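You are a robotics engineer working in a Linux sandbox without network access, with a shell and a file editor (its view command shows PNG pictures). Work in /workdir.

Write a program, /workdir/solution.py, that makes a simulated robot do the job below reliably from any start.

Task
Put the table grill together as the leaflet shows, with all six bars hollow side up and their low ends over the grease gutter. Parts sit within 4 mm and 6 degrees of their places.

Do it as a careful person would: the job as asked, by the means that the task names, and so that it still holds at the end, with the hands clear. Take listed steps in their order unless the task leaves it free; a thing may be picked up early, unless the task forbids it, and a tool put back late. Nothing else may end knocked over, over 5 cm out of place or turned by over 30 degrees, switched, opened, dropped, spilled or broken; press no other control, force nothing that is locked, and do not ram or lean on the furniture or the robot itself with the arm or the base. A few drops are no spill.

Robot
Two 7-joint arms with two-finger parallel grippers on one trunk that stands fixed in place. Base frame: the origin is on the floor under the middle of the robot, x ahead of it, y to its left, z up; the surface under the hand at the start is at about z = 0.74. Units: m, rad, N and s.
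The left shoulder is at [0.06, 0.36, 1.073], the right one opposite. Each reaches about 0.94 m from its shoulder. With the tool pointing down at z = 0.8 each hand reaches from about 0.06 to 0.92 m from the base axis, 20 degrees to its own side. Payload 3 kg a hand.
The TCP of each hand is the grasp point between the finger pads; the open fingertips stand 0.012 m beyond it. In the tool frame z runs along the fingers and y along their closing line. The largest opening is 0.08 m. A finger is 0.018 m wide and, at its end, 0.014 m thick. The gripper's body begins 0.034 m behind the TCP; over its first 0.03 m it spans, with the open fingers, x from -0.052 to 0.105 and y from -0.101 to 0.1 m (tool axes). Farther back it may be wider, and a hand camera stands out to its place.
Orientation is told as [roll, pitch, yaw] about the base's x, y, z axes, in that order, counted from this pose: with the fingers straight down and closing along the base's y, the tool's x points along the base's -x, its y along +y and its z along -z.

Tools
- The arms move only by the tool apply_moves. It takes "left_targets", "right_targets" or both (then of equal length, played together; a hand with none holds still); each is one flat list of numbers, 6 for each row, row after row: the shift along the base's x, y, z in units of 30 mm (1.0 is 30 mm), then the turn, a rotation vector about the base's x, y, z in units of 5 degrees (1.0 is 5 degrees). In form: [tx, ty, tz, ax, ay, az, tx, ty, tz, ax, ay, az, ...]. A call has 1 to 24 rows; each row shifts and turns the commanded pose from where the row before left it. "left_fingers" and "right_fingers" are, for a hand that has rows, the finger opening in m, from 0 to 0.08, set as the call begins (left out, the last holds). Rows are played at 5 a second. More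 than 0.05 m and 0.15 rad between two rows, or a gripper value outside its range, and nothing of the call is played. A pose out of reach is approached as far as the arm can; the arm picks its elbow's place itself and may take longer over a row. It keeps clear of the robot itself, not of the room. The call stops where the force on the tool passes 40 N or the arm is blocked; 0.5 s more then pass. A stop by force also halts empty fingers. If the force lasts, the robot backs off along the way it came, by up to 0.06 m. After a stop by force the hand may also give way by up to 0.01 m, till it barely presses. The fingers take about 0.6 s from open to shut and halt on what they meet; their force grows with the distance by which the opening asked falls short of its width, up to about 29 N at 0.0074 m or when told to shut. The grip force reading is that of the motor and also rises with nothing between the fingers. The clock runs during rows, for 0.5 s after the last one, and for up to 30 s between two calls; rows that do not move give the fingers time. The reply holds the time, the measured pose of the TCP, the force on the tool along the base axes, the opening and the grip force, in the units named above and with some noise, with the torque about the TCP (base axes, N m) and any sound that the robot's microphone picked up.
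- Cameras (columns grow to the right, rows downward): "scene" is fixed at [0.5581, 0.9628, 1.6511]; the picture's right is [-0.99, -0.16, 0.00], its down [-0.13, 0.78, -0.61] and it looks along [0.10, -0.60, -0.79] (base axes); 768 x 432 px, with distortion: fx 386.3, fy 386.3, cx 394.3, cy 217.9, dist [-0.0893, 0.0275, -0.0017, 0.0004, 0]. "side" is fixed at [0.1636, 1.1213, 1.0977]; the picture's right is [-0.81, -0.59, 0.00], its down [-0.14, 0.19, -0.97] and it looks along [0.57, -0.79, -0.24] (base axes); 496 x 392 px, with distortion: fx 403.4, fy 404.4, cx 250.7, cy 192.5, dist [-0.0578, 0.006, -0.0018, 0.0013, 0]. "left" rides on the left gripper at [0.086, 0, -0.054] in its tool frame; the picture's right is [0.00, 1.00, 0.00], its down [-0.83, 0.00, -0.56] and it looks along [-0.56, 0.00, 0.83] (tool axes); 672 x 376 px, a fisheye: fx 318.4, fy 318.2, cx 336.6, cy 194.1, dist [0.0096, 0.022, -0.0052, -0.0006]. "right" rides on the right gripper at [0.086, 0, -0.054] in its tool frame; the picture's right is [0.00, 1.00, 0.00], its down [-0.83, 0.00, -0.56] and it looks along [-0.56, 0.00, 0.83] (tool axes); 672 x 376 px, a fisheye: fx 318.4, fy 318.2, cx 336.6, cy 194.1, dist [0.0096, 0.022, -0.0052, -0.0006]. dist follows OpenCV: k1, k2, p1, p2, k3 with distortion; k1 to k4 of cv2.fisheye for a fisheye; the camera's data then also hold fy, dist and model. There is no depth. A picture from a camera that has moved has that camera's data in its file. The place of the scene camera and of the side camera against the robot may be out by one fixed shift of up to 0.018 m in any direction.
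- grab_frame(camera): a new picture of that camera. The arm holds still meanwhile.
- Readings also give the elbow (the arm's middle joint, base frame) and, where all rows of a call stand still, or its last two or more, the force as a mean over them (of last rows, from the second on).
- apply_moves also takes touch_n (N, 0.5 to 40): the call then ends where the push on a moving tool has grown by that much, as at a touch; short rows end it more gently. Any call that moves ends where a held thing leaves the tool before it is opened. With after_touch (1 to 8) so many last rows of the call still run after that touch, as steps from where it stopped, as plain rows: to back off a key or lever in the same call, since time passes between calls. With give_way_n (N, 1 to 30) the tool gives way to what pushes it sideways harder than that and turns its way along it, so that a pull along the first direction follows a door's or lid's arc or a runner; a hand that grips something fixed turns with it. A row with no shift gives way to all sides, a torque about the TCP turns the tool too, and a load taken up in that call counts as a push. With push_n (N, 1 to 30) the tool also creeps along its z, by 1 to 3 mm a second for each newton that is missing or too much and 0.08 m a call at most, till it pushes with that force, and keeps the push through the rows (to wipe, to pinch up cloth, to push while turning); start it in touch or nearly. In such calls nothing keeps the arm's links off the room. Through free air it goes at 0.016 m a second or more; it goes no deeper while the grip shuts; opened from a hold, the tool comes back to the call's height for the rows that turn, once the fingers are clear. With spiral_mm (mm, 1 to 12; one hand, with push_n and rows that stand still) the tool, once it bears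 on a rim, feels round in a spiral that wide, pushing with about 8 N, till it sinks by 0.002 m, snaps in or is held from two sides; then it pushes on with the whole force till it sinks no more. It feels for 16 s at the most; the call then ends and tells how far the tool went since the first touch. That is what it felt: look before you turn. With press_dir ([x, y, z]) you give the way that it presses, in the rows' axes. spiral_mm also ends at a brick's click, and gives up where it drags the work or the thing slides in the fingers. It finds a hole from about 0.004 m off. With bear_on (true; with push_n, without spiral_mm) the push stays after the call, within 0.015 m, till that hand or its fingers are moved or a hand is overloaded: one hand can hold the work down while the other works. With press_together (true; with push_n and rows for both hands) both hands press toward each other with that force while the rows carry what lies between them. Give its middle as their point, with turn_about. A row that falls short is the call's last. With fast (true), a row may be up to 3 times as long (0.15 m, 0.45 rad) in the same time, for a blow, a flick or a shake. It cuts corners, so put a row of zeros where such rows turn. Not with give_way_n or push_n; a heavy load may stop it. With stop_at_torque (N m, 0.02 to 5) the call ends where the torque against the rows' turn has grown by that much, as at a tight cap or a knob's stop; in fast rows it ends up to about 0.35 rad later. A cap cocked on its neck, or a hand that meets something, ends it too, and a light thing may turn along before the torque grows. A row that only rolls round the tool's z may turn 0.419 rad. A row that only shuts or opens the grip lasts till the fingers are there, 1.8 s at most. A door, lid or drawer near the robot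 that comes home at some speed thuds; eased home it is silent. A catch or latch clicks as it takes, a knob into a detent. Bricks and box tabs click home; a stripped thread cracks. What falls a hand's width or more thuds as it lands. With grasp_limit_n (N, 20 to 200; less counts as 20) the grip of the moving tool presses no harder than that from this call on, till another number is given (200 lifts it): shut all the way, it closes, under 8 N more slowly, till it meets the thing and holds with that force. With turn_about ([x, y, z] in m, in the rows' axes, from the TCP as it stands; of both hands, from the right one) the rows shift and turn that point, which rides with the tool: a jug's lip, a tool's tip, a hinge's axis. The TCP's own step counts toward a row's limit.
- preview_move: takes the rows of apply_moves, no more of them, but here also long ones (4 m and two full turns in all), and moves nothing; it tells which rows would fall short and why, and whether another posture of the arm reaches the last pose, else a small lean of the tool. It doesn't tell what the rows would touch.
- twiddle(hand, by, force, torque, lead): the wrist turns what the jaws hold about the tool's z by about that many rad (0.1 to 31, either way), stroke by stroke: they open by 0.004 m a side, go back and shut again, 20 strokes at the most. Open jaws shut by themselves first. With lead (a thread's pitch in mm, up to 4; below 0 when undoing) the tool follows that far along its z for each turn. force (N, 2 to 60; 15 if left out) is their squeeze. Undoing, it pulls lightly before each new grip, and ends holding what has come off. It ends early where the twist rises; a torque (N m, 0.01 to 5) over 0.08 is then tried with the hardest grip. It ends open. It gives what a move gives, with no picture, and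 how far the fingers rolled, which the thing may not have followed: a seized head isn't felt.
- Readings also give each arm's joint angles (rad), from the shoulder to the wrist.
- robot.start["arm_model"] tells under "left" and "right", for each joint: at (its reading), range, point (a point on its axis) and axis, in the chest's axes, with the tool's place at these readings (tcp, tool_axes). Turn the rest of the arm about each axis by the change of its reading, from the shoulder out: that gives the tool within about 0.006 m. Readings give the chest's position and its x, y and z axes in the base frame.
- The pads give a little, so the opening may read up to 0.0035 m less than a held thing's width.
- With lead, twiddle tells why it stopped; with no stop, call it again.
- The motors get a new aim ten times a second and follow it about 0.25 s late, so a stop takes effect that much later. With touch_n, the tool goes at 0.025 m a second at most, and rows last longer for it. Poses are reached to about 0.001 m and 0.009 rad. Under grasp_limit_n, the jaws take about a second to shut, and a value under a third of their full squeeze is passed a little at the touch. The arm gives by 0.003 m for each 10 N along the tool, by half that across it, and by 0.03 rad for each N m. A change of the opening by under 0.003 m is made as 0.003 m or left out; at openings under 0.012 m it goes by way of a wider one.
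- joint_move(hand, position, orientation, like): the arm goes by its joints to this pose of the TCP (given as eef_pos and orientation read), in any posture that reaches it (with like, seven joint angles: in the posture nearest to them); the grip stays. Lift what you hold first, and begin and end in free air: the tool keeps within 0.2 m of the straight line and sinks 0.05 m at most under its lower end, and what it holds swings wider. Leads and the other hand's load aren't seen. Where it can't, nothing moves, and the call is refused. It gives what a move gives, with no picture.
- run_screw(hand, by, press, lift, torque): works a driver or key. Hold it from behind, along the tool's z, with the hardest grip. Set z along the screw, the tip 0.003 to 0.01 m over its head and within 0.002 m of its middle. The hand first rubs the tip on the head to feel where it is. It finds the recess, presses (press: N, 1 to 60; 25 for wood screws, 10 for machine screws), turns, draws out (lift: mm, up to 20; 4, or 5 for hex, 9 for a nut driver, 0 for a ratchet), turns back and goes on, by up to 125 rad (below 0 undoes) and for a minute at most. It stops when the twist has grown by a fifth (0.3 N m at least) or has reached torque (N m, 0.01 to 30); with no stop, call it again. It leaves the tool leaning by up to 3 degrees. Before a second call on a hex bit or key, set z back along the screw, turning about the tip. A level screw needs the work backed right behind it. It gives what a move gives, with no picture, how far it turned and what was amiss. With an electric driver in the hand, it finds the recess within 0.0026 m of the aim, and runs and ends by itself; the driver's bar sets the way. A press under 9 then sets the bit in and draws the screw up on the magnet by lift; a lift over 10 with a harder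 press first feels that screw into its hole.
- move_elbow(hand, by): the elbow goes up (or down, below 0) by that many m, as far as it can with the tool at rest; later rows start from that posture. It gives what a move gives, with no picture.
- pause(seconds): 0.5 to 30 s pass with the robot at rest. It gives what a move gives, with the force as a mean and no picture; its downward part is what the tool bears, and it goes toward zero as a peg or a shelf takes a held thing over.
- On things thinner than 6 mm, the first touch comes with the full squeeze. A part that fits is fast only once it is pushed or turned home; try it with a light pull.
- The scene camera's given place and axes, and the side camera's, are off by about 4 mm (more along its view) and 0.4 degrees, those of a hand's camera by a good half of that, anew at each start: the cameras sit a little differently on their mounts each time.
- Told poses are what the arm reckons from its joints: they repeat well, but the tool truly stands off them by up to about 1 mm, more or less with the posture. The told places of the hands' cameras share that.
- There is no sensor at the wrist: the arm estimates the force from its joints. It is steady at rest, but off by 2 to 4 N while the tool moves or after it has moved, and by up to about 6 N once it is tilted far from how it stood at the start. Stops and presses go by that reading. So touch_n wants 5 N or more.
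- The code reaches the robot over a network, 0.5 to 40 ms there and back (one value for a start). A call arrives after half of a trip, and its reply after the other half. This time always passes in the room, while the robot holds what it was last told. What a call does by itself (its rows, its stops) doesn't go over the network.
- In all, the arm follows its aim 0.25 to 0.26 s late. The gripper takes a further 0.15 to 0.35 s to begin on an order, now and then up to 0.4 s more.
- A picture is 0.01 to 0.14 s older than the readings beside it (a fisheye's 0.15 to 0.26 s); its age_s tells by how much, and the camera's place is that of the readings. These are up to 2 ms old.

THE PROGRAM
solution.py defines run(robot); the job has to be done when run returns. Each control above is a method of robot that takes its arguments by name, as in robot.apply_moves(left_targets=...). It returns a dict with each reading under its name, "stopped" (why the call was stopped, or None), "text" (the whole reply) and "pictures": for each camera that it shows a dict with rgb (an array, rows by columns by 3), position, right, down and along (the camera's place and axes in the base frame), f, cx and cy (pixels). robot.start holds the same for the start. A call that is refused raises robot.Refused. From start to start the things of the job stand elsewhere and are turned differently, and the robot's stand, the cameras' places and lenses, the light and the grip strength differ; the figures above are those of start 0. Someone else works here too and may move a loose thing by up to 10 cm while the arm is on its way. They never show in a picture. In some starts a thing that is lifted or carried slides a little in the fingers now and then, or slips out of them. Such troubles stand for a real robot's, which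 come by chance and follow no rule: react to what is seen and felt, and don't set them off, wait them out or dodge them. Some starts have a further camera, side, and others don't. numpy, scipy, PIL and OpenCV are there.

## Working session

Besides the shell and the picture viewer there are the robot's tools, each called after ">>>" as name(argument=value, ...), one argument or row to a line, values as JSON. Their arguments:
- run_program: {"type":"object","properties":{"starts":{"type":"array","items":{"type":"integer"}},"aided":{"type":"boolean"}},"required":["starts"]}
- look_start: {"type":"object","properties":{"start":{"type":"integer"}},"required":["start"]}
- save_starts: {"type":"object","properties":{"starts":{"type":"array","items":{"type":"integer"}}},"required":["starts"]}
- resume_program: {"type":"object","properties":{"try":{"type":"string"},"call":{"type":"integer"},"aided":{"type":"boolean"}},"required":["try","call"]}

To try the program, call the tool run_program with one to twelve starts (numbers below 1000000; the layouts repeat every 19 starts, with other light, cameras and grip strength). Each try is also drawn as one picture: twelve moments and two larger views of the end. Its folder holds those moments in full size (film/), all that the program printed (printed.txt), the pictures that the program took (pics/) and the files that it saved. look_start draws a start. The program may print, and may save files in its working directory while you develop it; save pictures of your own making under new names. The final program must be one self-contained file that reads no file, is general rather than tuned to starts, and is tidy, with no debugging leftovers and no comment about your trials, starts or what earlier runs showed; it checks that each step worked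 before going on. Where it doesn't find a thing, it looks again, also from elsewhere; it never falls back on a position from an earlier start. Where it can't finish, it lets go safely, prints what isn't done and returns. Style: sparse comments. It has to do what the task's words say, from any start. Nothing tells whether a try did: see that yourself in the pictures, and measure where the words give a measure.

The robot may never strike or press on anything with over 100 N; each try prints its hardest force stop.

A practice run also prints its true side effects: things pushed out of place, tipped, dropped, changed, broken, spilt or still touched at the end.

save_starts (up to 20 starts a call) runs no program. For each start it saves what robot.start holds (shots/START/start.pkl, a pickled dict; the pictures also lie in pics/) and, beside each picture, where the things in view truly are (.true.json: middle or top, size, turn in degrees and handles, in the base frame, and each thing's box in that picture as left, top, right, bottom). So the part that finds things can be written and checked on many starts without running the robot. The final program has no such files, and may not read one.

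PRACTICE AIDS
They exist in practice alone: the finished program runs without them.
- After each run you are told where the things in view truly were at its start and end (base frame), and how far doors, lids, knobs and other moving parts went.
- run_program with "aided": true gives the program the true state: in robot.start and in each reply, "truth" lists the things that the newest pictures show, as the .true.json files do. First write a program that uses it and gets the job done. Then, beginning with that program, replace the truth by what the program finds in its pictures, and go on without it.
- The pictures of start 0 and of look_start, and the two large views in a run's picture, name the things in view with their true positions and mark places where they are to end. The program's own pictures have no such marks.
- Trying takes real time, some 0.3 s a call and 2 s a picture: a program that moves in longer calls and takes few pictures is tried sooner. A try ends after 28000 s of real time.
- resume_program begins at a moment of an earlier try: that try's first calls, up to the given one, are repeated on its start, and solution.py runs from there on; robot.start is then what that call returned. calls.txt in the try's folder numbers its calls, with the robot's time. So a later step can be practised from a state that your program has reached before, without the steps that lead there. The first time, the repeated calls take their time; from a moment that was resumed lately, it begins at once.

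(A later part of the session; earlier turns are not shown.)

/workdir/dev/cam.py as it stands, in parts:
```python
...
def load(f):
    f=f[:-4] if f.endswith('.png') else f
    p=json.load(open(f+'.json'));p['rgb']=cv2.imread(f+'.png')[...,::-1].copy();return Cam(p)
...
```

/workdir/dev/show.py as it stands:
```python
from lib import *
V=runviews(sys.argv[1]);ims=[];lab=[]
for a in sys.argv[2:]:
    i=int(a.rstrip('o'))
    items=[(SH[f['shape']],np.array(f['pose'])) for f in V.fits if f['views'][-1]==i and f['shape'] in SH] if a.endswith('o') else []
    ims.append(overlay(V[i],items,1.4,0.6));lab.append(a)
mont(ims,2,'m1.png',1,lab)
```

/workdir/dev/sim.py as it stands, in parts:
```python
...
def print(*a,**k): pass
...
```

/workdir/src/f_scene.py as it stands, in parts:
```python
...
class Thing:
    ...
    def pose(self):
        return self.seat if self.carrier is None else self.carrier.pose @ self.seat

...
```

>>> run_program(
  starts=[118,119,120,121,122,123,124,125,128,129,130,131],
  aided=true,
)

```text
start 118: the program ran to its end; ended at 734 s after 365 calls; force stops 0; side effects: none; picture: runs/028_start118/film.png
truly, at the start (base frame, m): table brazier middle [0.778, 0.216, 0.789], turned -87.0 degrees; coal pan middle [0.781, 0.685, 0.754], turned 149.0 degrees; grease gutter middle [0.634, 0.341, 0.75], turned -92.0 degrees; notched rail middle [0.779, 0.533, 0.771], turned -1.0 degrees; notched rail middle [0.778, 0.483, 0.771], turned -1.0 degrees; grill bar middle [0.685, -0.012, 0.769], turned -68.0 degrees; grill bar middle [0.701, -0.049, 0.769], turned -68.0 degrees; grill bar middle [0.716, -0.086, 0.769], turned -68.0 degrees; grill bar middle [0.731, -0.123, 0.769], turned -68.0 degrees; grill bar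 middle [0.746, -0.16, 0.769], turned -68.0 degrees; grill bar middle [0.762, -0.197, 0.769], turned -68.0 degrees; notched block middle [0.723, -0.104, 0.754], turned -68.0 degrees
truly, at the end (base frame, m): table brazier middle [0.657, 0.217, 0.789], turned -87.0 degrees; coal pan middle [0.675, 0.219, 0.778], turned 94.0 degrees; grease gutter middle [0.576, 0.213, 0.808], turned -86.0 degrees; notched rail middle [0.616, 0.214, 0.823], turned -87.0 degrees; notched rail middle [0.735, 0.221, 0.831], turned -87.0 degrees; grill bar middle [0.659, 0.271, 0.846], turned -87.0 degrees; grill bar middle [0.662, 0.235, 0.846], turned 93.0 degrees; grill bar middle [0.657, 0.306, 0.846], turned -87.0 degrees; grill bar middle [0.668, 0.127, 0.846], turned -87.0 degrees; grill bar middle [0.665, 0.163, 0.846], turned -87.0 degrees; grill bar middle [0.663, 0.199, 0.846], turned -87.0 degrees
Trying again: the gutter is no longer where it was.
Trying again: the gutter is no longer where it was.
Trying again: the gutter is no longer where it was.
Trying again: the gutter is no longer where it was.
Trying again: the fingers did not get hold of the bar.
Trying again: the fingers did not get hold of the bar.
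The grill is put together.
real 825 cpu 68

start 119: the program ran to its end; ended at 510 s after 267 calls; force stops 0; side effects: none; picture: runs/028_start119/film.png
truly, at the start (base frame, m): table brazier middle [0.843, 0.012, 0.789], turned -92.0 degrees; coal pan middle [0.84, 0.482, 0.754], turned 8.0 degrees; grease gutter middle [0.638, 0.007, 0.75], turned 84.0 degrees; notched rail middle [0.794, 0.298, 0.771], turned 8.0 degrees; notched rail middle [0.8, 0.249, 0.771], turned 8.0 degrees; grill bar middle [0.786, -0.204, 0.769], turned -89.0 degrees; grill bar middle [0.786, -0.244, 0.769], turned -89.0 degrees; grill bar middle [0.787, -0.284, 0.769], turned -89.0 degrees; grill bar middle [0.788, -0.324, 0.769], turned -89.0 degrees; grill bar middle [0.789, -0.364, 0.769], turned -89.0 degrees; grill bar middle [0.79, -0.404, 0.769], turned -89.0 degrees; slotted block middle [0.797, 0.273, 0.752], turned -82.0 degrees; notched block middle [0.788, -0.304, 0.754], turned -89.0 degrees
truly, at the end (base frame, m): table brazier middle [0.661, 0.053, 0.789], turned -92.0 degrees; coal pan middle [0.678, 0.052, 0.778], turned -92.0 degrees; grease gutter middle [0.58, 0.056, 0.808], turned 89.0 degrees; notched rail middle [0.619, 0.053, 0.823], turned -92.0 degrees; notched rail middle [0.739, 0.049, 0.831], turned -92.0 degrees; grill bar middle [0.669, 0.142, 0.846], turned -92.0 degrees; grill bar middle [0.668, 0.106, 0.846], turned -92.0 degrees; grill bar middle [0.665, 0.07, 0.846], turned -92.0 degrees; grill bar middle [0.665, 0.034, 0.846], turned -92.0 degrees; grill bar middle [0.663, -0.002, 0.846], turned -92.0 degrees; grill bar middle [0.663, -0.038, 0.846], turned -92.0 degrees
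The grill is put together.
real 605 cpu 46

start 120: the program ran to its end; ended at 295 s after 127 calls; force stops 0; side effects: none; picture: runs/028_start120/film.png
truly, at the start (base frame, m): table brazier middle [0.789, 0.171, 0.789], turned -89.0 degrees; coal pan middle [0.681, 0.626, 0.754], turned -92.0 degrees; grease gutter middle [0.622, 0.167, 0.75], turned -78.0 degrees; notched rail middle [0.708, 0.441, 0.771], turned 5.0 degrees; notched rail middle [0.712, 0.391, 0.771], turned 5.0 degrees; grill bar middle [0.665, -0.055, 0.769], turned -78.0 degrees; grill bar middle [0.673, -0.095, 0.769], turned -78.0 degrees; grill bar middle [0.682, -0.134, 0.769], turned -78.0 degrees; grill bar middle [0.69, -0.173, 0.769], turned -78.0 degrees; grill bar middle [0.698, -0.212, 0.769], turned -78.0 degrees; grill bar middle [0.707, -0.251, 0.769], turned -78.0 degrees; slotted block middle [0.71, 0.416, 0.752], turned -85.0 degrees; notched block middle [0.686, -0.153, 0.754], turned -78.0 degrees
truly, at the end (base frame, m): table brazier middle [0.728, 0.154, 0.789], turned -88.0 degrees; coal pan middle [0.746, 0.155, 0.778], turned -88.0 degrees; grease gutter middle [0.561, 0.588, 0.75], turned -90.0 degrees; notched rail middle [0.684, 0.223, 0.821], turned -88.0 degrees; notched rail middle [0.806, 0.156, 0.831], turned -88.0 degrees; grill bar middle [0.665, -0.055, 0.769], turned -78.0 degrees; grill bar middle [0.673, -0.095, 0.769], turned -78.0 degrees; grill bar middle [0.682, -0.134, 0.769], turned -78.0 degrees; grill bar middle [0.69, -0.173, 0.769], turned -78.0 degrees; grill bar middle [0.698, -0.212, 0.769], turned -78.0 degrees; grill bar middle [0.707, -0.251, 0.769], turned -78.0 degrees
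Trying again: the rail has left the fingers.
Trying again: no arm can take a rail to its place.
Trying again: no arm can take a rail to its place.
Trying again: no arm can take a rail to its place.
Trying again: no arm can take a rail to its place.
Trying again: no arm can take a rail to its place.
Trying again: no arm can take a rail to its place.
Trying again: no arm can take a rail to its place.
Trying again: no arm can take a rail to its place.
Trying again: no arm can take a rail to its place.
Trying again: no arm can take a rail to its place.
Trying again: no arm can take a rail to its place.
Trying again: no arm can take a rail to its place.
Trying again: no arm can take a rail to its place.
Trying again: no arm can take a rail to its place.
Trying again: no arm can take a rail to its place.
Stopping: too many steps went wrong.
Not done: a rail is not in its place, a gutter is not in its place, a bar is not in its place, a bar is not in its place, a bar is not in its place, a bar is not in its place, a bar is not in its place, a bar is not in its place.
real 399 cpu 64

start 121: the program ran to its end; ended at 541 s after 277 calls; force stops 0; side effects: none; picture: runs/028_start121/film.png
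truly, at the start (base frame, m): table brazier middle [0.899, 0.104, 0.789], turned -93.0 degrees; coal pan middle [0.833, 0.521, 0.754], turned 164.0 degrees; grease gutter middle [0.684, 0.273, 0.75], turned -99.0 degrees; notched rail middle [0.864, 0.37, 0.771], turned -4.0 degrees; notched rail middle [0.861, 0.32, 0.771], turned -4.0 degrees; grill bar middle [0.773, -0.115, 0.769], turned -98.0 degrees; grill bar middle [0.767, -0.155, 0.769], turned -98.0 degrees; grill bar middle [0.762, -0.194, 0.769], turned -98.0 degrees; grill bar middle [0.756, -0.234, 0.769], turned -98.0 degrees; grill bar middle [0.751, -0.274, 0.769], turned -98.0 degrees; grill bar middle [0.746, -0.313, 0.769], turned -98.0 degrees; notched block middle [0.759, -0.214, 0.754], turned -98.0 degrees; slotted block middle [0.862, 0.345, 0.752], turned -94.0 degrees
truly, at the end (base frame, m): table brazier middle [0.72, 0.123, 0.789], turned -93.0 degrees; coal pan middle [0.738, 0.123, 0.778], turned 87.0 degrees; grease gutter middle [0.639, 0.128, 0.808], turned -93.0 degrees; notched rail middle [0.798, 0.12, 0.831], turned -93.0 degrees; notched rail middle [0.678, 0.126, 0.823], turned 87.0 degrees; grill bar middle [0.726, 0.142, 0.846], turned -93.0 degrees; grill bar middle [0.729, 0.214, 0.846], turned -93.0 degrees; grill bar middle [0.723, 0.07, 0.846], turned -93.0 degrees; grill bar middle [0.721, 0.034, 0.846], turned -93.0 degrees; grill bar middle [0.725, 0.106, 0.846], turned -93.0 degrees; grill bar middle [0.728, 0.178, 0.846], turned -93.0 degrees
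The grill is put together.
real 645 cpu 47

start 122: the program ran to its end; ended at 468 s after 243 calls; force stops 0; side effects: none; picture: runs/028_start122/film.png
truly, at the start (base frame, m): table brazier middle [0.781, 0.201, 0.789], turned 0.0 degrees; coal pan middle [0.662, 0.708, 0.754], turned -67.0 degrees; grease gutter middle [0.711, 0.34, 0.75], turned -4.0 degrees; notched rail middle [0.785, 0.512, 0.771], turned 4.0 degrees; notched rail middle [0.788, 0.462, 0.771], turned 4.0 degrees; grill bar middle [0.639, -0.035, 0.769], turned -56.0 degrees; grill bar middle [0.661, -0.068, 0.769], turned -56.0 degrees; grill bar middle [0.683, -0.102, 0.769], turned -56.0 degrees; grill bar middle [0.706, -0.135, 0.769], turned -56.0 degrees; grill bar middle [0.728, -0.168, 0.769], turned -56.0 degrees; grill bar middle [0.75, -0.202, 0.769], turned -56.0 degrees; notched block middle [0.695, -0.118, 0.754], turned -56.0 degrees
truly, at the end (base frame, m): table brazier middle [0.725, 0.144, 0.789], turned -1.0 degrees; coal pan middle [0.726, 0.162, 0.778], turned -1.0 degrees; grease gutter middle [0.724, 0.063, 0.808], turned 178.0 degrees; notched rail middle [0.726, 0.222, 0.831], turned -1.0 degrees; notched rail middle [0.725, 0.102, 0.823], turned -1.0 degrees; grill bar middle [0.743, 0.15, 0.846], turned 179.0 degrees; grill bar middle [0.815, 0.148, 0.846], turned -1.0 degrees; grill bar middle [0.779, 0.149, 0.846], turned 179.0 degrees; grill bar middle [0.671, 0.149, 0.846], turned -1.0 degrees; grill bar middle [0.635, 0.15, 0.846], turned -1.0 degrees; grill bar middle [0.707, 0.15, 0.846], turned -1.0 degrees
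The grill is put together.
real 571 cpu 44

start 123: the program ran to its end; ended at 498 s after 258 calls; force stops 0; side effects: none; picture: runs/028_start123/film.png
truly, at the start (base frame, m): table brazier middle [0.813, 0.06, 0.789], turned -85.0 degrees; coal pan middle [0.749, 0.505, 0.754], turned 57.0 degrees; grease gutter middle [0.623, 0.169, 0.75], turned -86.0 degrees; notched rail middle [0.821, 0.329, 0.771], turned 6.0 degrees; notched rail middle [0.827, 0.279, 0.771], turned 6.0 degrees; grill bar middle [0.742, -0.182, 0.769], turned -95.0 degrees; grill bar middle [0.738, -0.222, 0.769], turned -95.0 degrees; grill bar middle [0.734, -0.262, 0.769], turned -95.0 degrees; grill bar middle [0.731, -0.301, 0.769], turned -95.0 degrees; grill bar middle [0.727, -0.341, 0.769], turned -95.0 degrees; grill bar middle [0.724, -0.381, 0.769], turned -95.0 degrees; notched block middle [0.733, -0.281, 0.754], turned -95.0 degrees
truly, at the end (base frame, m): table brazier middle [0.693, 0.061, 0.789], turned -85.0 degrees; coal pan middle [0.711, 0.062, 0.778], turned 95.0 degrees; grease gutter middle [0.612, 0.054, 0.808], turned -85.0 degrees; notched rail middle [0.651, 0.058, 0.823], turned -85.0 degrees; notched rail middle [0.771, 0.068, 0.831], turned -85.0 degrees; grill bar middle [0.694, 0.116, 0.846], turned -85.0 degrees; grill bar middle [0.697, 0.08, 0.846], turned -85.0 degrees; grill bar middle [0.691, 0.151, 0.846], turned -85.0 degrees; grill bar middle [0.701, 0.044, 0.846], turned -85.0 degrees; grill bar middle [0.704, 0.008, 0.846], turned -85.0 degrees; grill bar middle [0.707, -0.028, 0.846], turned -85.0 degrees
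The grill is put together.
real 603 cpu 43

start 124: the program ran to its end; ended at 498 s after 259 calls; force stops 0; side effects: none; picture: runs/028_start124/film.png
truly, at the start (base frame, m): table brazier middle [0.823, 0.221, 0.789], turned 80.0 degrees; coal pan middle [0.765, 0.692, 0.754], turned 153.0 degrees; grease gutter middle [0.646, 0.213, 0.75], turned -92.0 degrees; notched rail middle [0.751, 0.51, 0.771], turned 3.0 degrees; notched rail middle [0.753, 0.46, 0.771], turned 3.0 degrees; grill bar middle [0.791, -0.05, 0.769], turned -120.0 degrees; grill bar middle [0.771, -0.084, 0.769], turned -120.0 degrees; grill bar middle [0.751, -0.119, 0.769], turned -120.0 degrees; grill bar middle [0.731, -0.154, 0.769], turned -120.0 degrees; grill bar middle [0.711, -0.188, 0.769], turned -120.0 degrees; grill bar middle [0.691, -0.223, 0.769], turned -120.0 degrees; notched block middle [0.741, -0.136, 0.754], turned -120.0 degrees
truly, at the end (base frame, m): table brazier middle [0.723, 0.223, 0.789], turned 80.0 degrees; coal pan middle [0.705, 0.226, 0.778], turned -99.0 degrees; grease gutter middle [0.803, 0.21, 0.808], turned -100.0 degrees; notched rail middle [0.765, 0.217, 0.823], turned -100.0 degrees; notched rail middle [0.647, 0.236, 0.831], turned -100.0 degrees; grill bar middle [0.715, 0.207, 0.846], turned -99.0 degrees; grill bar middle [0.727, 0.278, 0.846], turned -99.0 degrees; grill bar middle [0.732, 0.314, 0.846], turned -99.0 degrees; grill bar middle [0.721, 0.243, 0.846], turned -99.0 degrees; grill bar middle [0.709, 0.171, 0.846], turned -99.0 degrees; grill bar middle [0.702, 0.136, 0.846], turned -99.0 degrees
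The grill is put together.
real 618 cpu 43

start 125: the program ran to its end; ended at 428 s after 227 calls; force stops 0; side effects: none; picture: runs/028_start125/film.png
truly, at the start (base frame, m): table brazier middle [0.737, 0.09, 0.789], turned -90.0 degrees; coal pan middle [0.755, 0.532, 0.754], turned 10.0 degrees; grease gutter middle [0.578, 0.156, 0.75], turned -101.0 degrees; notched rail middle [0.723, 0.372, 0.771], turned -5.0 degrees; notched rail middle [0.719, 0.322, 0.771], turned -5.0 degrees; grill bar middle [0.826, -0.196, 0.769], turned -123.0 degrees; grill bar middle [0.804, -0.229, 0.769], turned -123.0 degrees; grill bar middle [0.782, -0.263, 0.769], turned -123.0 degrees; grill bar middle [0.76, -0.296, 0.769], turned -123.0 degrees; grill bar middle [0.738, -0.33, 0.769], turned -123.0 degrees; grill bar middle [0.716, -0.363, 0.769], turned -123.0 degrees; notched block middle [0.771, -0.28, 0.754], turned -123.0 degrees; slotted block middle [0.721, 0.347, 0.752], turned -95.0 degrees
truly, at the end (base frame, m): table brazier middle [0.737, 0.09, 0.789], turned -90.0 degrees; coal pan middle [0.755, 0.09, 0.778], turned -89.0 degrees; grease gutter middle [0.656, 0.09, 0.808], turned -90.0 degrees; notched rail middle [0.814, 0.091, 0.831], turned -90.0 degrees; notched rail middle [0.695, 0.091, 0.823], turned -90.0 degrees; grill bar middle [0.742, 0.001, 0.846], turned -90.0 degrees; grill bar middle [0.741, 0.073, 0.846], turned -90.0 degrees; grill bar middle [0.742, 0.037, 0.846], turned -90.0 degrees; grill bar middle [0.742, 0.109, 0.846], turned -90.0 degrees; grill bar middle [0.743, 0.145, 0.846], turned -90.0 degrees; grill bar middle [0.742, 0.181, 0.846], turned -90.0 degrees
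The grill is put together.
real 540 cpu 39

start 128: the program ran to its end; ended at 436 s after 230 calls; force stops 0; side effects: none; picture: runs/028_start128/film.png
truly, at the start (base frame, m): table brazier middle [0.743, 0.167, 0.789], turned -95.0 degrees; coal pan middle [0.788, 0.637, 0.754], turned 116.0 degrees; grease gutter middle [0.569, 0.191, 0.75], turned -93.0 degrees; notched rail middle [0.69, 0.423, 0.771], turned 2.0 degrees; notched rail middle [0.691, 0.373, 0.771], turned 2.0 degrees; grill bar middle [0.701, -0.059, 0.769], turned -112.0 degrees; grill bar middle [0.687, -0.096, 0.769], turned -112.0 degrees; grill bar middle [0.672, -0.133, 0.769], turned -112.0 degrees; grill bar middle [0.657, -0.171, 0.769], turned -112.0 degrees; grill bar middle [0.642, -0.208, 0.769], turned -112.0 degrees; grill bar middle [0.628, -0.245, 0.769], turned -112.0 degrees; notched block middle [0.664, -0.152, 0.754], turned -112.0 degrees; slotted block middle [0.691, 0.398, 0.752], turned -88.0 degrees
truly, at the end (base frame, m): table brazier middle [0.743, 0.167, 0.789], turned -95.0 degrees; coal pan middle [0.761, 0.166, 0.778], turned 85.0 degrees; grease gutter middle [0.662, 0.175, 0.808], turned -96.0 degrees; notched rail middle [0.701, 0.171, 0.823], turned -95.0 degrees; notched rail middle [0.821, 0.161, 0.831], turned -95.0 degrees; grill bar middle [0.74, 0.077, 0.846], turned 85.0 degrees; grill bar middle [0.747, 0.149, 0.846], turned -95.0 degrees; grill bar middle [0.75, 0.185, 0.846], turned -95.0 degrees; grill bar middle [0.754, 0.221, 0.846], turned -95.0 degrees; grill bar middle [0.757, 0.256, 0.846], turned -95.0 degrees; grill bar middle [0.743, 0.113, 0.846], turned -95.0 degrees; slotted block middle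 [0.691, 0.398, 0.752], turned -88.0 degrees
The grill is put together.
real 500 cpu 36

start 129: the program ran to its end; ended at 470 s after 245 calls; force stops 0; side effects: none; picture: runs/028_start129/film.png
truly, at the start (base frame, m): table brazier middle [0.768, 0.149, 0.789], turned -179.0 degrees; coal pan middle [0.715, 0.683, 0.754], turned -110.0 degrees; grease gutter middle [0.665, 0.321, 0.75], turned -168.0 degrees; notched rail middle [0.666, 0.49, 0.771], turned 1.0 degrees; notched rail middle [0.667, 0.44, 0.771], turned 1.0 degrees; grill bar middle [0.731, -0.021, 0.769], turned -71.0 degrees; grill bar middle [0.744, -0.059, 0.769], turned -71.0 degrees; grill bar middle [0.757, -0.096, 0.769], turned -71.0 degrees; grill bar middle [0.77, -0.134, 0.769], turned -71.0 degrees; grill bar middle [0.783, -0.172, 0.769], turned -71.0 degrees; grill bar middle [0.796, -0.21, 0.769], turned -71.0 degrees; notched block middle [0.763, -0.115, 0.754], turned -71.0 degrees; slotted block middle [0.667, 0.465, 0.752], turned -89.0 degrees
truly, at the end (base frame, m): table brazier middle [0.671, 0.162, 0.789], turned -180.0 degrees; coal pan middle [0.671, 0.144, 0.778], turned -179.0 degrees; grease gutter middle [0.67, 0.243, 0.808], turned -180.0 degrees; notched rail middle [0.671, 0.084, 0.831], turned 1.0 degrees; notched rail middle [0.67, 0.204, 0.823], turned 0.0 degrees; grill bar middle [0.724, 0.157, 0.846], turned 0.0 degrees; grill bar middle [0.76, 0.158, 0.846], turned -180.0 degrees; grill bar middle [0.652, 0.156, 0.846], turned 0.0 degrees; grill bar middle [0.58, 0.155, 0.846], turned 0.0 degrees; grill bar middle [0.616, 0.156, 0.846], turned 0.0 degrees; grill bar middle [0.688, 0.157, 0.846], turned 0.0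 degrees; slotted block middle [0.666, 0.465, 0.752], turned -89.0 degrees
The grill is put together.
real 590 cpu 42

start 130: the program ran to its end; ended at 507 s after 269 calls; force stops 0; side effects: none; picture: runs/028_start130/film.png
truly, at the start (base frame, m): table brazier middle [0.809, 0.235, 0.789], turned -87.0 degrees; coal pan middle [0.776, 0.673, 0.754], turned -128.0 degrees; grease gutter middle [0.628, 0.2, 0.75], turned 113.0 degrees; notched rail middle [0.756, 0.506, 0.771], turned -6.0 degrees; notched rail middle [0.751, 0.456, 0.771], turned -6.0 degrees; grill bar middle [0.694, 0.019, 0.769], turned -90.0 degrees; grill bar middle [0.694, -0.021, 0.769], turned -90.0 degrees; grill bar middle [0.694, -0.061, 0.769], turned -90.0 degrees; grill bar middle [0.694, -0.101, 0.769], turned -90.0 degrees; grill bar middle [0.694, -0.141, 0.769], turned -90.0 degrees; grill bar middle [0.694, -0.181, 0.769], turned -90.0 degrees; notched block middle [0.694, -0.081, 0.754], turned -90.0 degrees; slotted block middle [0.754, 0.481, 0.752], turned -96.0 degrees
truly, at the end (base frame, m): table brazier middle [0.611, 0.252, 0.789], turned -88.0 degrees; coal pan middle [0.63, 0.253, 0.778], turned -87.0 degrees; grease gutter middle [0.529, 0.249, 0.808], turned 93.0 degrees; notched rail middle [0.569, 0.25, 0.823], turned -87.0 degrees; notched rail middle [0.689, 0.256, 0.831], turned -87.0 degrees; grill bar middle [0.627, 0.235, 0.847], turned -87.0 degrees; grill bar middle [0.615, 0.271, 0.846], turned -87.0 degrees; grill bar middle [0.612, 0.342, 0.846], turned -87.0 degrees; grill bar middle [0.615, 0.307, 0.846], turned -87.0 degrees; grill bar middle [0.619, 0.199, 0.846], turned -87.0 degrees; grill bar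 middle [0.62, 0.163, 0.846], turned -87.0 degrees
The grill is put together.
real 617 cpu 44

start 131: the program ran to its end; ended at 629 s after 319 calls; force stops 0; side effects: none; picture: runs/028_start131/film.png
truly, at the start (base frame, m): table brazier middle [0.769, 0.052, 0.789], turned -92.0 degrees; coal pan middle [0.765, 0.523, 0.754], turned 100.0 degrees; grease gutter middle [0.581, 0.12, 0.75], turned 95.0 degrees; notched rail middle [0.803, 0.313, 0.771], turned 3.0 degrees; notched rail middle [0.805, 0.263, 0.771], turned 3.0 degrees; grill bar middle [0.758, -0.184, 0.769], turned -98.0 degrees; grill bar middle [0.753, -0.224, 0.769], turned -98.0 degrees; grill bar middle [0.747, -0.263, 0.769], turned -98.0 degrees; grill bar middle [0.742, -0.303, 0.769], turned -98.0 degrees; grill bar middle [0.737, -0.343, 0.769], turned -98.0 degrees; grill bar middle [0.731, -0.382, 0.769], turned -98.0 degrees; notched block middle [0.745, -0.283, 0.754], turned -98.0 degrees; slotted block middle [0.804, 0.288, 0.752], turned -87.0 degrees
truly, at the end (base frame, m): table brazier middle [0.671, 0.03, 0.789], turned -93.0 degrees; coal pan middle [0.689, 0.029, 0.778], turned 87.0 degrees; grease gutter middle [0.591, 0.035, 0.808], turned 87.0 degrees; notched rail middle [0.749, 0.026, 0.831], turned -93.0 degrees; notched rail middle [0.629, 0.033, 0.823], turned -93.0 degrees; grill bar middle [0.675, -0.024, 0.846], turned 87.0 degrees; grill bar middle [0.675, 0.012, 0.846], turned -93.0 degrees; grill bar middle [0.677, 0.048, 0.846], turned -93.0 degrees; grill bar middle [0.679, 0.084, 0.846], turned -93.0 degrees; grill bar middle [0.681, 0.12, 0.846], turned -93.0 degrees; grill bar middle [0.672, -0.06, 0.846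], turned -93.0 degrees
Trying again: the gutter has left the fingers.
The grill is put together.
real 724 cpu 54
```

```bash
cd /workdir && python3 dev/grade.py 028 | cut -c1-230; for s in 120 131; do echo == $s; n=$(grep -n '!!' runs/028_start$s/trace.txt | head -1 | cut -d: -f1); sed -n "$((n-14)),$((n+10))p" runs/028_start$s/trace.txt | cut -c1-170; done; grep -B2 '!!' runs/028_start118/trace.txt | cut -c1-150
```

```text
028_start118 worst 1.7 pan (-1,0,0) gut (-0,0,0) rail (1,1,0) (0,0,0) bar y (-1,-1,-0,-1,-1,0) drag1 find4 Trouble the gutter is no longer where it was | Trouble the gutter is no longer where it was | Trouble the gutter is no long
028_start119 worst 2.7 pan (0,-1,0) gut (-0,0,0) rail (1,0,0) (1,0,0) bar y (-1,-1,-3,-1,-2,-1) drag1 
028_start120 worst 448.9 pan (-0,0,0) gut (-440,-70,-58) rail (-70,0,-2) (1,0,0) bar y (-76,-70,-62,-55,-49,-41) drag1 find2 
028_start121 worst 2.2 pan (-1,-0,0) gut (-1,0,0) rail (-1,0,0) (-1,-0,0) bar y (-2,-1,-1,-0,-0,-0) drag1 
028_start122 worst 1.9 pan (1,0,0) gut (0,0,0) rail (-0,0,0) (1,0,0) bar y (-2,-2,-0,0,-0,-0) drag1 
028_start123 worst 0.7 pan (1,0,0) gut (-0,0,0) rail (-1,-0,0) (-0,0,0) bar y (-0,-0,-0,0,0,0) drag1 
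028_start124 worst 1.5 pan (-0,0,0) gut (1,0,0) rail (1,-0,0) (-0,-1,0) bar y (-0,-1,-1,-1,-0,1) drag1 
028_start125 worst 2.2 pan (0,0,0) gut (-0,1,0) rail (-1,-1,0) (-1,-0,0) bar y (-1,0,-1,-2,-1,-1)  
028_start128 worst 1.3 pan (-1,0,0) gut (-1,0,0) rail (-0,-0,0) (-1,0,0) bar y (0,0,-1,-0,-1,-1)  
028_start129 worst 2.2 pan (0,0,0) gut (1,1,0) rail (0,0,0) (1,0,0) bar y (-2,-1,-1,0,-0,1) drag1 
028_start130 worst 9.5 pan (-0,1,0) gut (0,-1,0) rail (1,-0,0) (-1,0,0) bar y (-2,-0,-1,9,0,-0) drag1 
028_start131 worst 1.6 pan (0,0,0) gut (-1,1,0) rail (-0,0,0) (-1,-0,0) bar y (-1,-1,-1,-1,1,-0) drag1 nudge3 find1 
== 120
== 131
       play 99 left ok None miss [ 0.7 -1.   0.4] [-0.1 -0.   0.1] F [-1.  -0.4 -0.6] w 11.0
     fit gutter+ v [31] d [-2.9 -0.7  0.2] [-0.   0.  -0.4] sup 0.33 n 193 err [0.9 0.3 0.6 0.  0.  0.3]
!! Trouble the gutter is no longer where it was
--
       play 115 left ok None miss [ 0.6  0.4 -0.8] [-0.3  0.   0.1] F [-0.2 -0.4  0.3] w 11.0
     fit gutter+ v [38] d [-8.6  2.4 -0.1] [-0.  -0.  -0.3] sup 0.34 n 193 err [0.2 0.3 0.7 0.  0.  0.2]
!! Trouble the gutter is no longer where it was
--
       play 131 left ok None miss [-0.4 -0.2 -0.6] [-0.2  0.2 -0.3] F [-0.5 -0.4 -0.2] w 11.0
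     fit gutter+ v [45] d [-8.5  0.9 -0. ] [-0.  -0.  -0.4] sup 0.35 n 193 err [0.2 0.3 0.6 0.  0.  0.2]
!! Trouble the gutter is no longer where it was
--
       play 147 left ok None miss [-0.4 -0.6  0.3] [-0.1  0.2 -0. ] F [ 0.4 -1.4  0.3] w 11.0
     fit gutter+ v [52] d [-8.9  0.9  0. ] [-0.  -0.  -0.4] sup 0.36 n 193 err [0.2 0.3 0.6 0.  0.  0.2]
!! Trouble the gutter is no longer where it was
--
       play 210 left ok None miss [0. 0. 0.] [-0.  0.  0.] F [ 0.  -0.8  1.4] w 0.0
       play 211 left ok None miss [0. 0. 0.] [-0.  0.  0.] F [-0.1 -0.8  1.2] w 27.0
!! Trouble the fingers did not get hold of the bar
--
       play 224 left ok None miss [ 0. -0.  0.] [0. 0. 0.] F [-0.3 -0.8  0.6] w 0.0
       play 225 left ok None miss [0. 0. 0.] [0. 0. 0.] F [-0.2 -0.7  0.6] w 27.0
!! Trouble the fingers did not get hold of the barsed: invalid option -- '1'
Usage: sed [OPTION]... {script-only-if-no-other-script} [input-file]...

  -n, --quiet, --silent
                 suppress automatic printing of pattern space
      --debug
                 annotate program execution
  -e script, --expression=script
                 add the script to the commands to be executed
  -f script-file, --file=script-file
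                 add the contents of script-file to the commands to be executed
  --follow-symlinks
                 follow symlinks when processing in place
  -i[SUFFIX], --in-place[=SUFFIX]
                 edit files in place (makes backup if SUFFIX supplied)
  -l N, --line-length=N
                 specify the desired line-wrap length for the 'l' command
  --posix
                 disable all GNU extensions.
  -E, -r, --regexp-extended
                 use extended regular expressions in the script
                 (for portability use POSIX -E).
  -s, --separate
                 consider files as separate rather than as a single,
                 continuous long stream.
      --sandbox
                 operate in sandbox mode (disable e/r/w commands).
  -u, --unbuffered
                 load minimal amounts of data from the input files and flush
                 the output buffers more often
  -z, --null-data
                 separate lines by NUL characters
      --help     display this help and exit
      --version  output version information and exit

If no -e, --expression, -f, or --file option is given, then the first
non-option argument is taken as the sed script to interpret.  All
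remaining arguments are names of input files; if no input files are
specified, then the standard input is read.

GNU sed home page: <https://www.gnu.org/software/sed/>.
General help using GNU software: <https://www.gnu.org/gethelp/>.
sed: invalid option -- '1'
Usage: sed [OPTION]... {script-only-if-no-other-script} [input-file]...

  -n, --quiet, --silent
                 suppress automatic printing of pattern space
      --debug
                 annotate program execution
  -e script, --expression=script
                 add the script to the commands to be executed
  -f script-file, --file=script-file
                 add the contents of script-file to the commands to be executed
  --follow-symlinks
                 follow symlinks when processing in place
  -i[SUFFIX], --in-place[=SUFFIX]
                 edit files in place (makes backup if SUFFIX supplied)
  -l N, --line-length=N
                 specify the desired line-wrap length for the 'l' command
  --posix
                 disable all GNU extensions.
  -E, -r, --regexp-extended
                 use extended regular expressions in the script
                 (for portability use POSIX -E).
  -s, --separate
                 consider files as separate rather than as a single,
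                 continuous long stream.
      --sandbox
                 operate in sandbox mode (disable e/r/w commands).
  -u, --unbuffered
                 load minimal amounts of data from the input files and flush
                 the output buffers more often
  -z, --null-data
                 separate lines by NUL characters
      --help     display this help and exit
      --version  output version information and exit

If no -e, --expression, -f, or --file option is given, then the first
non-option argument is taken as the sed script to interpret.  All
remaining arguments are names of input files; if no input files are
specified, then the standard input is read.

GNU sed home page: <https://www.gnu.org/software/sed/>.
General help using GNU software: <https://www.gnu.org/gethelp/>.
```

```bash
cd /workdir && cat > dev/ctx.sh <<'P'
#!/bin/bash
# ctx.sh RUN PATTERN BEFORE AFTER [nth]
f=$(ls -d /workdir/runs/$1*)/trace.txt
n=$(grep -n -- "$2" $f | sed -n "${5:-1}p" | cut -d: -f1)
[ -z "$n" ] && echo none && exit
sed -n "$((n>$3?n-$3:1)),$((n+$4))p" $f | sed 's/ err \[.*//; s/  */ /g; s/the commanded pose.*//' | cut -c1-165
P
chmod +x dev/ctx.sh; echo == 120; dev/ctx.sh 028_start120 '^find' 16 8; echo == 131; dev/ctx.sh 028_start131 '^find' 14 3
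```

```text
== 120
let_go left coal pan berth(brazier 0 [ 0. 0. 24.] [0. 0. 0.]) call 61 t 204 cpu 27
 play 62 left ok None miss [-0. -0. 0.2] [ 0.1 -0. -0.1] F [-0.5 -1.1 -0.6] w 11.9
inspect left ['coal pan'] call 63 t 207 cpu 27
 fit brazier+ v [19] d [-0.3 -0.3 0.2] [-0. 0. -0.1] sup 0.96 n 437
 fit pan v [19] d [-0.2 -0.4 0.1] [-0. -0. 0.4] sup 0.98 n 261
 => error coal pan 0 [-0.2 -0.4 0.1] [-0. -0. 0.4]
pick left rail [ 0. -0. 30.] [180. -0. 0.] berth(brazier 1 [ 0. -60. 62.] [ 0. 0. 180.]) call 65 t 212 cpu 27
 play 66 left ok None miss [-0. 0.4 -0.3] [-0.3 0. 0. ] F [ 1.3 0.4 -0.4] w 18.0
 fit rail stand+ v [20] d [-0.2 -0.2 -0.5] [ 0. -0. -0.] sup 0.96 n 394
 play 69 left ok 7.0 miss [ 0.5 0.8 -0.6] [0.2 0. 0.1] F [-0.4 -1.4 -0.1] w 18.0
 fit rail stand+ v [21] d [-0.1 -0.5 0.3] [0. 0. 0.] sup 0.93 n 205
 fit rail v [20, 21] d [-0.2 -0. 0.1] [-0. 0.1 -0. ] sup 1.00 n 304
 play 72 left ok 7.0 miss [-0.2 0.4 -0.1] [-0.1 -0.2 0. ] F [ 0.1 -0.3 0.5] w 18.0
 play 73 left ok None miss [-0.2 0.2 -0.2] [-0.1 -0.1 0. ] F [-0.9 -1.2 2.6] w 6.1
 stopped 74 stopped in row 12 (left hand): the held thing left the tool; 
 play 74 left STOP None miss [-0.2 -0.4 -0.5] [-0. -0.2 0. ] F [ 0.7 -1.4 0.1] w 0.0
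find rail call 74 t 231 cpu 27
 fit rail+ v [22, 23] d [-1.6 -3.1 -1.2] [-0. 0. -1.5] sup 0.63 n 293
 fit rail+ v [22, 23] d [ 3.6 2.2 -0.6] [ 0. -0. -1.] sup 0.54 n 270
 fit rail+ v [22, 23] d [ 2.9 3. -0.8] [-0. 0. -0.8] sup 0.65 n 240
 fit rail+ v [22, 23] d [-0.6 2.2 -0.4] [-0. 0. -1.5] sup 0.52 n 245
 fit rail+ v [22, 23] d [-0.9 4.5 -0. ] [ 0. 0. -2.8] sup 0.39 n 392
arrange call 78 t 238 cpu 28
pick left rail [ 0. -0. 30.] [180. -0. 0.] berth(brazier 0 [ 0. 60. 70.] [ 0. 0. 180.]) call 78 t 240 cpu 30
 play 79 left ok None miss [ 0. -0.9 0.1] [-0.2 0. -0.2] F [ 1.2 0.2 -1.3] w 18.0
== 131
 fit gutter v [2, 3, 4, 5] d [ 1.9 -2.4 -0.5] [ 0. -0. -0.3] sup 0.50 n 401
 fit gutter v [2, 3, 4, 5] d [-4.1 -4.1 -0.5] [-0. -0. 0.2] sup 0.36 n 423
 fit gutter v [2, 3, 4, 5] d [-6.5 3.4 0. ] [ 0. -0. 1.1] sup 0.51 n 433
 fit gutter v [2, 3, 4, 5] d [ 0.7 0.3 -0.4] [ 0. -0. -0.2] sup 0.44 n 366
arrange call 12 t 77 cpu 16
pick left gutter [38.1 12.5 19.8] [-179.3 0. 15.7] berth(None None [585. 305.3 740. ] [ 0. 0. 90.]) call 12 t 85 cpu 20
 play 14 left ok None miss [-0.2 -0. 0.5] [-0.1 0. -0.1] F [0.6 0.9 0.5] w 10.9
 fit gutter+ v [6] d [ 4. -0.1 -0.3] [ 0. -0. -0.1] sup 0.94 n 190
 play 17 left ok 7.0 miss [-0.2 0.3 -0. ] [ 0. -0. 0.1] F [-1.5 -0.7 -2.1] w 10.9
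 fit gutter+ v [7] d [-2. -0.7 -0.4] [-0. -0. -0.6] sup 0.92 n 117
 play 20 left ok 7.0 miss [ 0.1 0.5 -0.5] [-0. -0. -0.1] F [-0.4 -0.2 -0.4] w 10.9
 play 21 left ok None miss [ 0.1 0.4 -0.4] [-0. -0. -0.1] F [-0.6 0.1 -0.1] w 2.6
 stopped 22 stopped in row 12 (left hand): the held thing left the tool; 
 play 22 left STOP None miss [-0.1 -0.1 -0.3] [-0. -0. -0.] F [ 0.2 -0.8 -1.1] w 0.0
find gutter call 22 t 112 cpu 20
 fit gutter+ v [8, 9] d [-0.8 -1.4 -0.2] [-0. 0. 0.2] sup 0.80 n 401
 fit gutter+ v [8, 9] d [-2.9 -1.4 0. ] [0. 0. 0.1] sup 0.23 n 380
 fit gutter+ v [8, 9] d [6.3 1.2 0. ] [-0. 0. -0.3] sup 0.25 n 383
```

```bash
cd /workdir/dev && OMP_NUM_THREADS=1 python3 show.py 028_start120 21 22 23 24; cd ..; python3 - <<'P'
import json
L=json.load(open('runs/028_start120/log.json'))
for i in (21,22,23,24,25,26,27,28,29,30,31,32):
    if i<len(L): print(i,[t for t in L[i]['truth'] if 'rail' in t[0] or 'slot' in t[0]])
P
grep -v '^  ' runs/028_start120/trace.txt | cut -c1-120 | sed -n 8,22p
```

```text
21 [['notched rail', [0.708, 0.441, 0.771], 5.0, 0, [0.75, 0.792]], ['notched rail', [0.712, 0.391, 0.771], 5.0, 0, [0.75, 0.792]], ['slotted block', [0.71, 0.416, 0.752], -85.0, 0, [0.74, 0.764]]]
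22 [['notched rail', [0.709, 0.442, 0.771], 5.0, 0, [0.75, 0.792]], ['notched rail', [0.712, 0.392, 0.771], 5.0, 0, [0.75, 0.792]], ['slotted block', [0.71, 0.416, 0.752], -85.0, 0, [0.74, 0.764]]]
23 [['notched rail', [0.709, 0.442, 0.771], 5.0, 0, [0.75, 0.792]], ['notched rail', [0.712, 0.392, 0.771], 5.0, 0, [0.75, 0.792]], ['slotted block', [0.71, 0.416, 0.752], -85.0, 0, [0.74, 0.764]]]
24 [['notched rail', [0.709, 0.442, 0.771], 5.0, 0, [0.75, 0.792]], ['notched rail', [0.712, 0.392, 0.771], 5.0, 0, [0.75, 0.792]], ['slotted block', [0.71, 0.416, 0.752], -85.0, 0, [0.74, 0.764]]]
25 [['notched rail', [0.709, 0.442, 0.771], 5.0, 0, [0.75, 0.792]], ['notched rail', [0.712, 0.392, 0.771], 5.0, 0, [0.75, 0.792]], ['slotted block', [0.71, 0.416, 0.752], -85.0, 0, [0.74, 0.764]]]
26 [['notched rail', [0.709, 0.442, 0.771], 5.0, 0, [0.75, 0.792]], ['notched rail', [0.806, 0.158, 0.929], -88.0, 0, [0.908, 0.95]], ['slotted block', [0.71, 0.416, 0.752], -85.0, 0, [0.74, 0.764]]]
27 [['notched rail', [0.709, 0.442, 0.771], 5.0, 0, [0.75, 0.792]], ['notched rail', [0.806, 0.157, 0.872], -89.0, 0, [0.851, 0.893]], ['slotted block', [0.71, 0.416, 0.752], -85.0, 0, [0.74, 0.764]]]
28 [['notched rail', [0.709, 0.442, 0.771], 5.0, 0, [0.75, 0.792]], ['notched rail', [0.806, 0.157, 0.831], -89.0, 0, [0.81, 0.852]], ['slotted block', [0.71, 0.416, 0.752], -85.0, 0, [0.74, 0.764]]]
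29 [['notched rail', [0.709, 0.442, 0.771], 5.0, 0, [0.75, 0.792]], ['notched rail', [0.806, 0.157, 0.831], -89.0, 0, [0.81, 0.852]], ['slotted block', [0.71, 0.416, 0.752], -85.0, 0, [0.74, 0.764]]]
30 [['notched rail', [0.709, 0.442, 0.771], 5.0, 0, [0.75, 0.792]], ['notched rail', [0.806, 0.157, 0.831], -89.0, 0, [0.81, 0.852]], ['slotted block', [0.71, 0.416, 0.752], -85.0, 0, [0.74, 0.764]]]
31 [['notched rail', [0.709, 0.442, 0.771], 5.0, 0, [0.75, 0.792]], ['notched rail', [0.806, 0.157, 0.831], -89.0, 0, [0.81, 0.852]], ['slotted block', [0.71, 0.416, 0.752], -85.0, 0, [0.74, 0.764]]]
32 [['notched rail', [0.685, 0.21, 0.881], -89.0, 35, [0.791, 0.971]], ['notched rail', [0.806, 0.156, 0.831], -88.0, 0, [0.81, 0.852]], ['slotted block', [0.68, 0.366, 0.752], -107.0, 0, [0.74, 0.764]]]
arrange  call 44 t 159 cpu 23
pick left coal pan [-21.9 -53.5  25.8] [  -0. -170.   -0.] berth(brazier 0 [ 0.  0. 24.] [0. 0. 0.]) call 44 t 162 cpu 2
place left coal pan berth(brazier 0 [ 0.  0. 24.] [0. 0. 0.]) call 53 t 181 cpu 26
let_go left coal pan berth(brazier 0 [ 0.  0. 24.] [0. 0. 0.]) call 61 t 204 cpu 27
inspect left ['coal pan'] call 63 t 207 cpu 27
pick left rail [ 0. -0. 30.] [180.  -0.   0.] berth(brazier 1 [  0. -60.  62.] [  0.   0. 180.]) call 65 t 212 cpu 27
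find rail call 74 t 231 cpu 27
arrange  call 78 t 238 cpu 28
pick left rail [ 0. -0. 30.] [180.  -0.   0.] berth(brazier 0 [ 0. 60. 70.] [  0.   0. 180.]) call 78 t 240 cpu 30
place left rail berth(brazier 0 [ 0. 60. 70.] [  0.   0. 180.]) call 87 t 258 cpu 31
let_go left rail berth(brazier 0 [ 0. 60. 70.] [  0.   0. 180.]) call 95 t 281 cpu 31
inspect left ['rail'] call 97 t 284 cpu 31
pick left rail [-24.   0.  30.] [180.  -0.   0.] berth(brazier 1 [  0. -60.  62.] [  0.   0. 180.]) call 99 t 287 cpu 32
place left rail berth(brazier 1 [  0. -60.  62.] [  0.   0. 180.]) call 108 t 306 cpu 32
let_go left rail berth(brazier 1 [  0. -60.  62.] [  0.   0. 180.]) call 116 t 334 cpu 33
```

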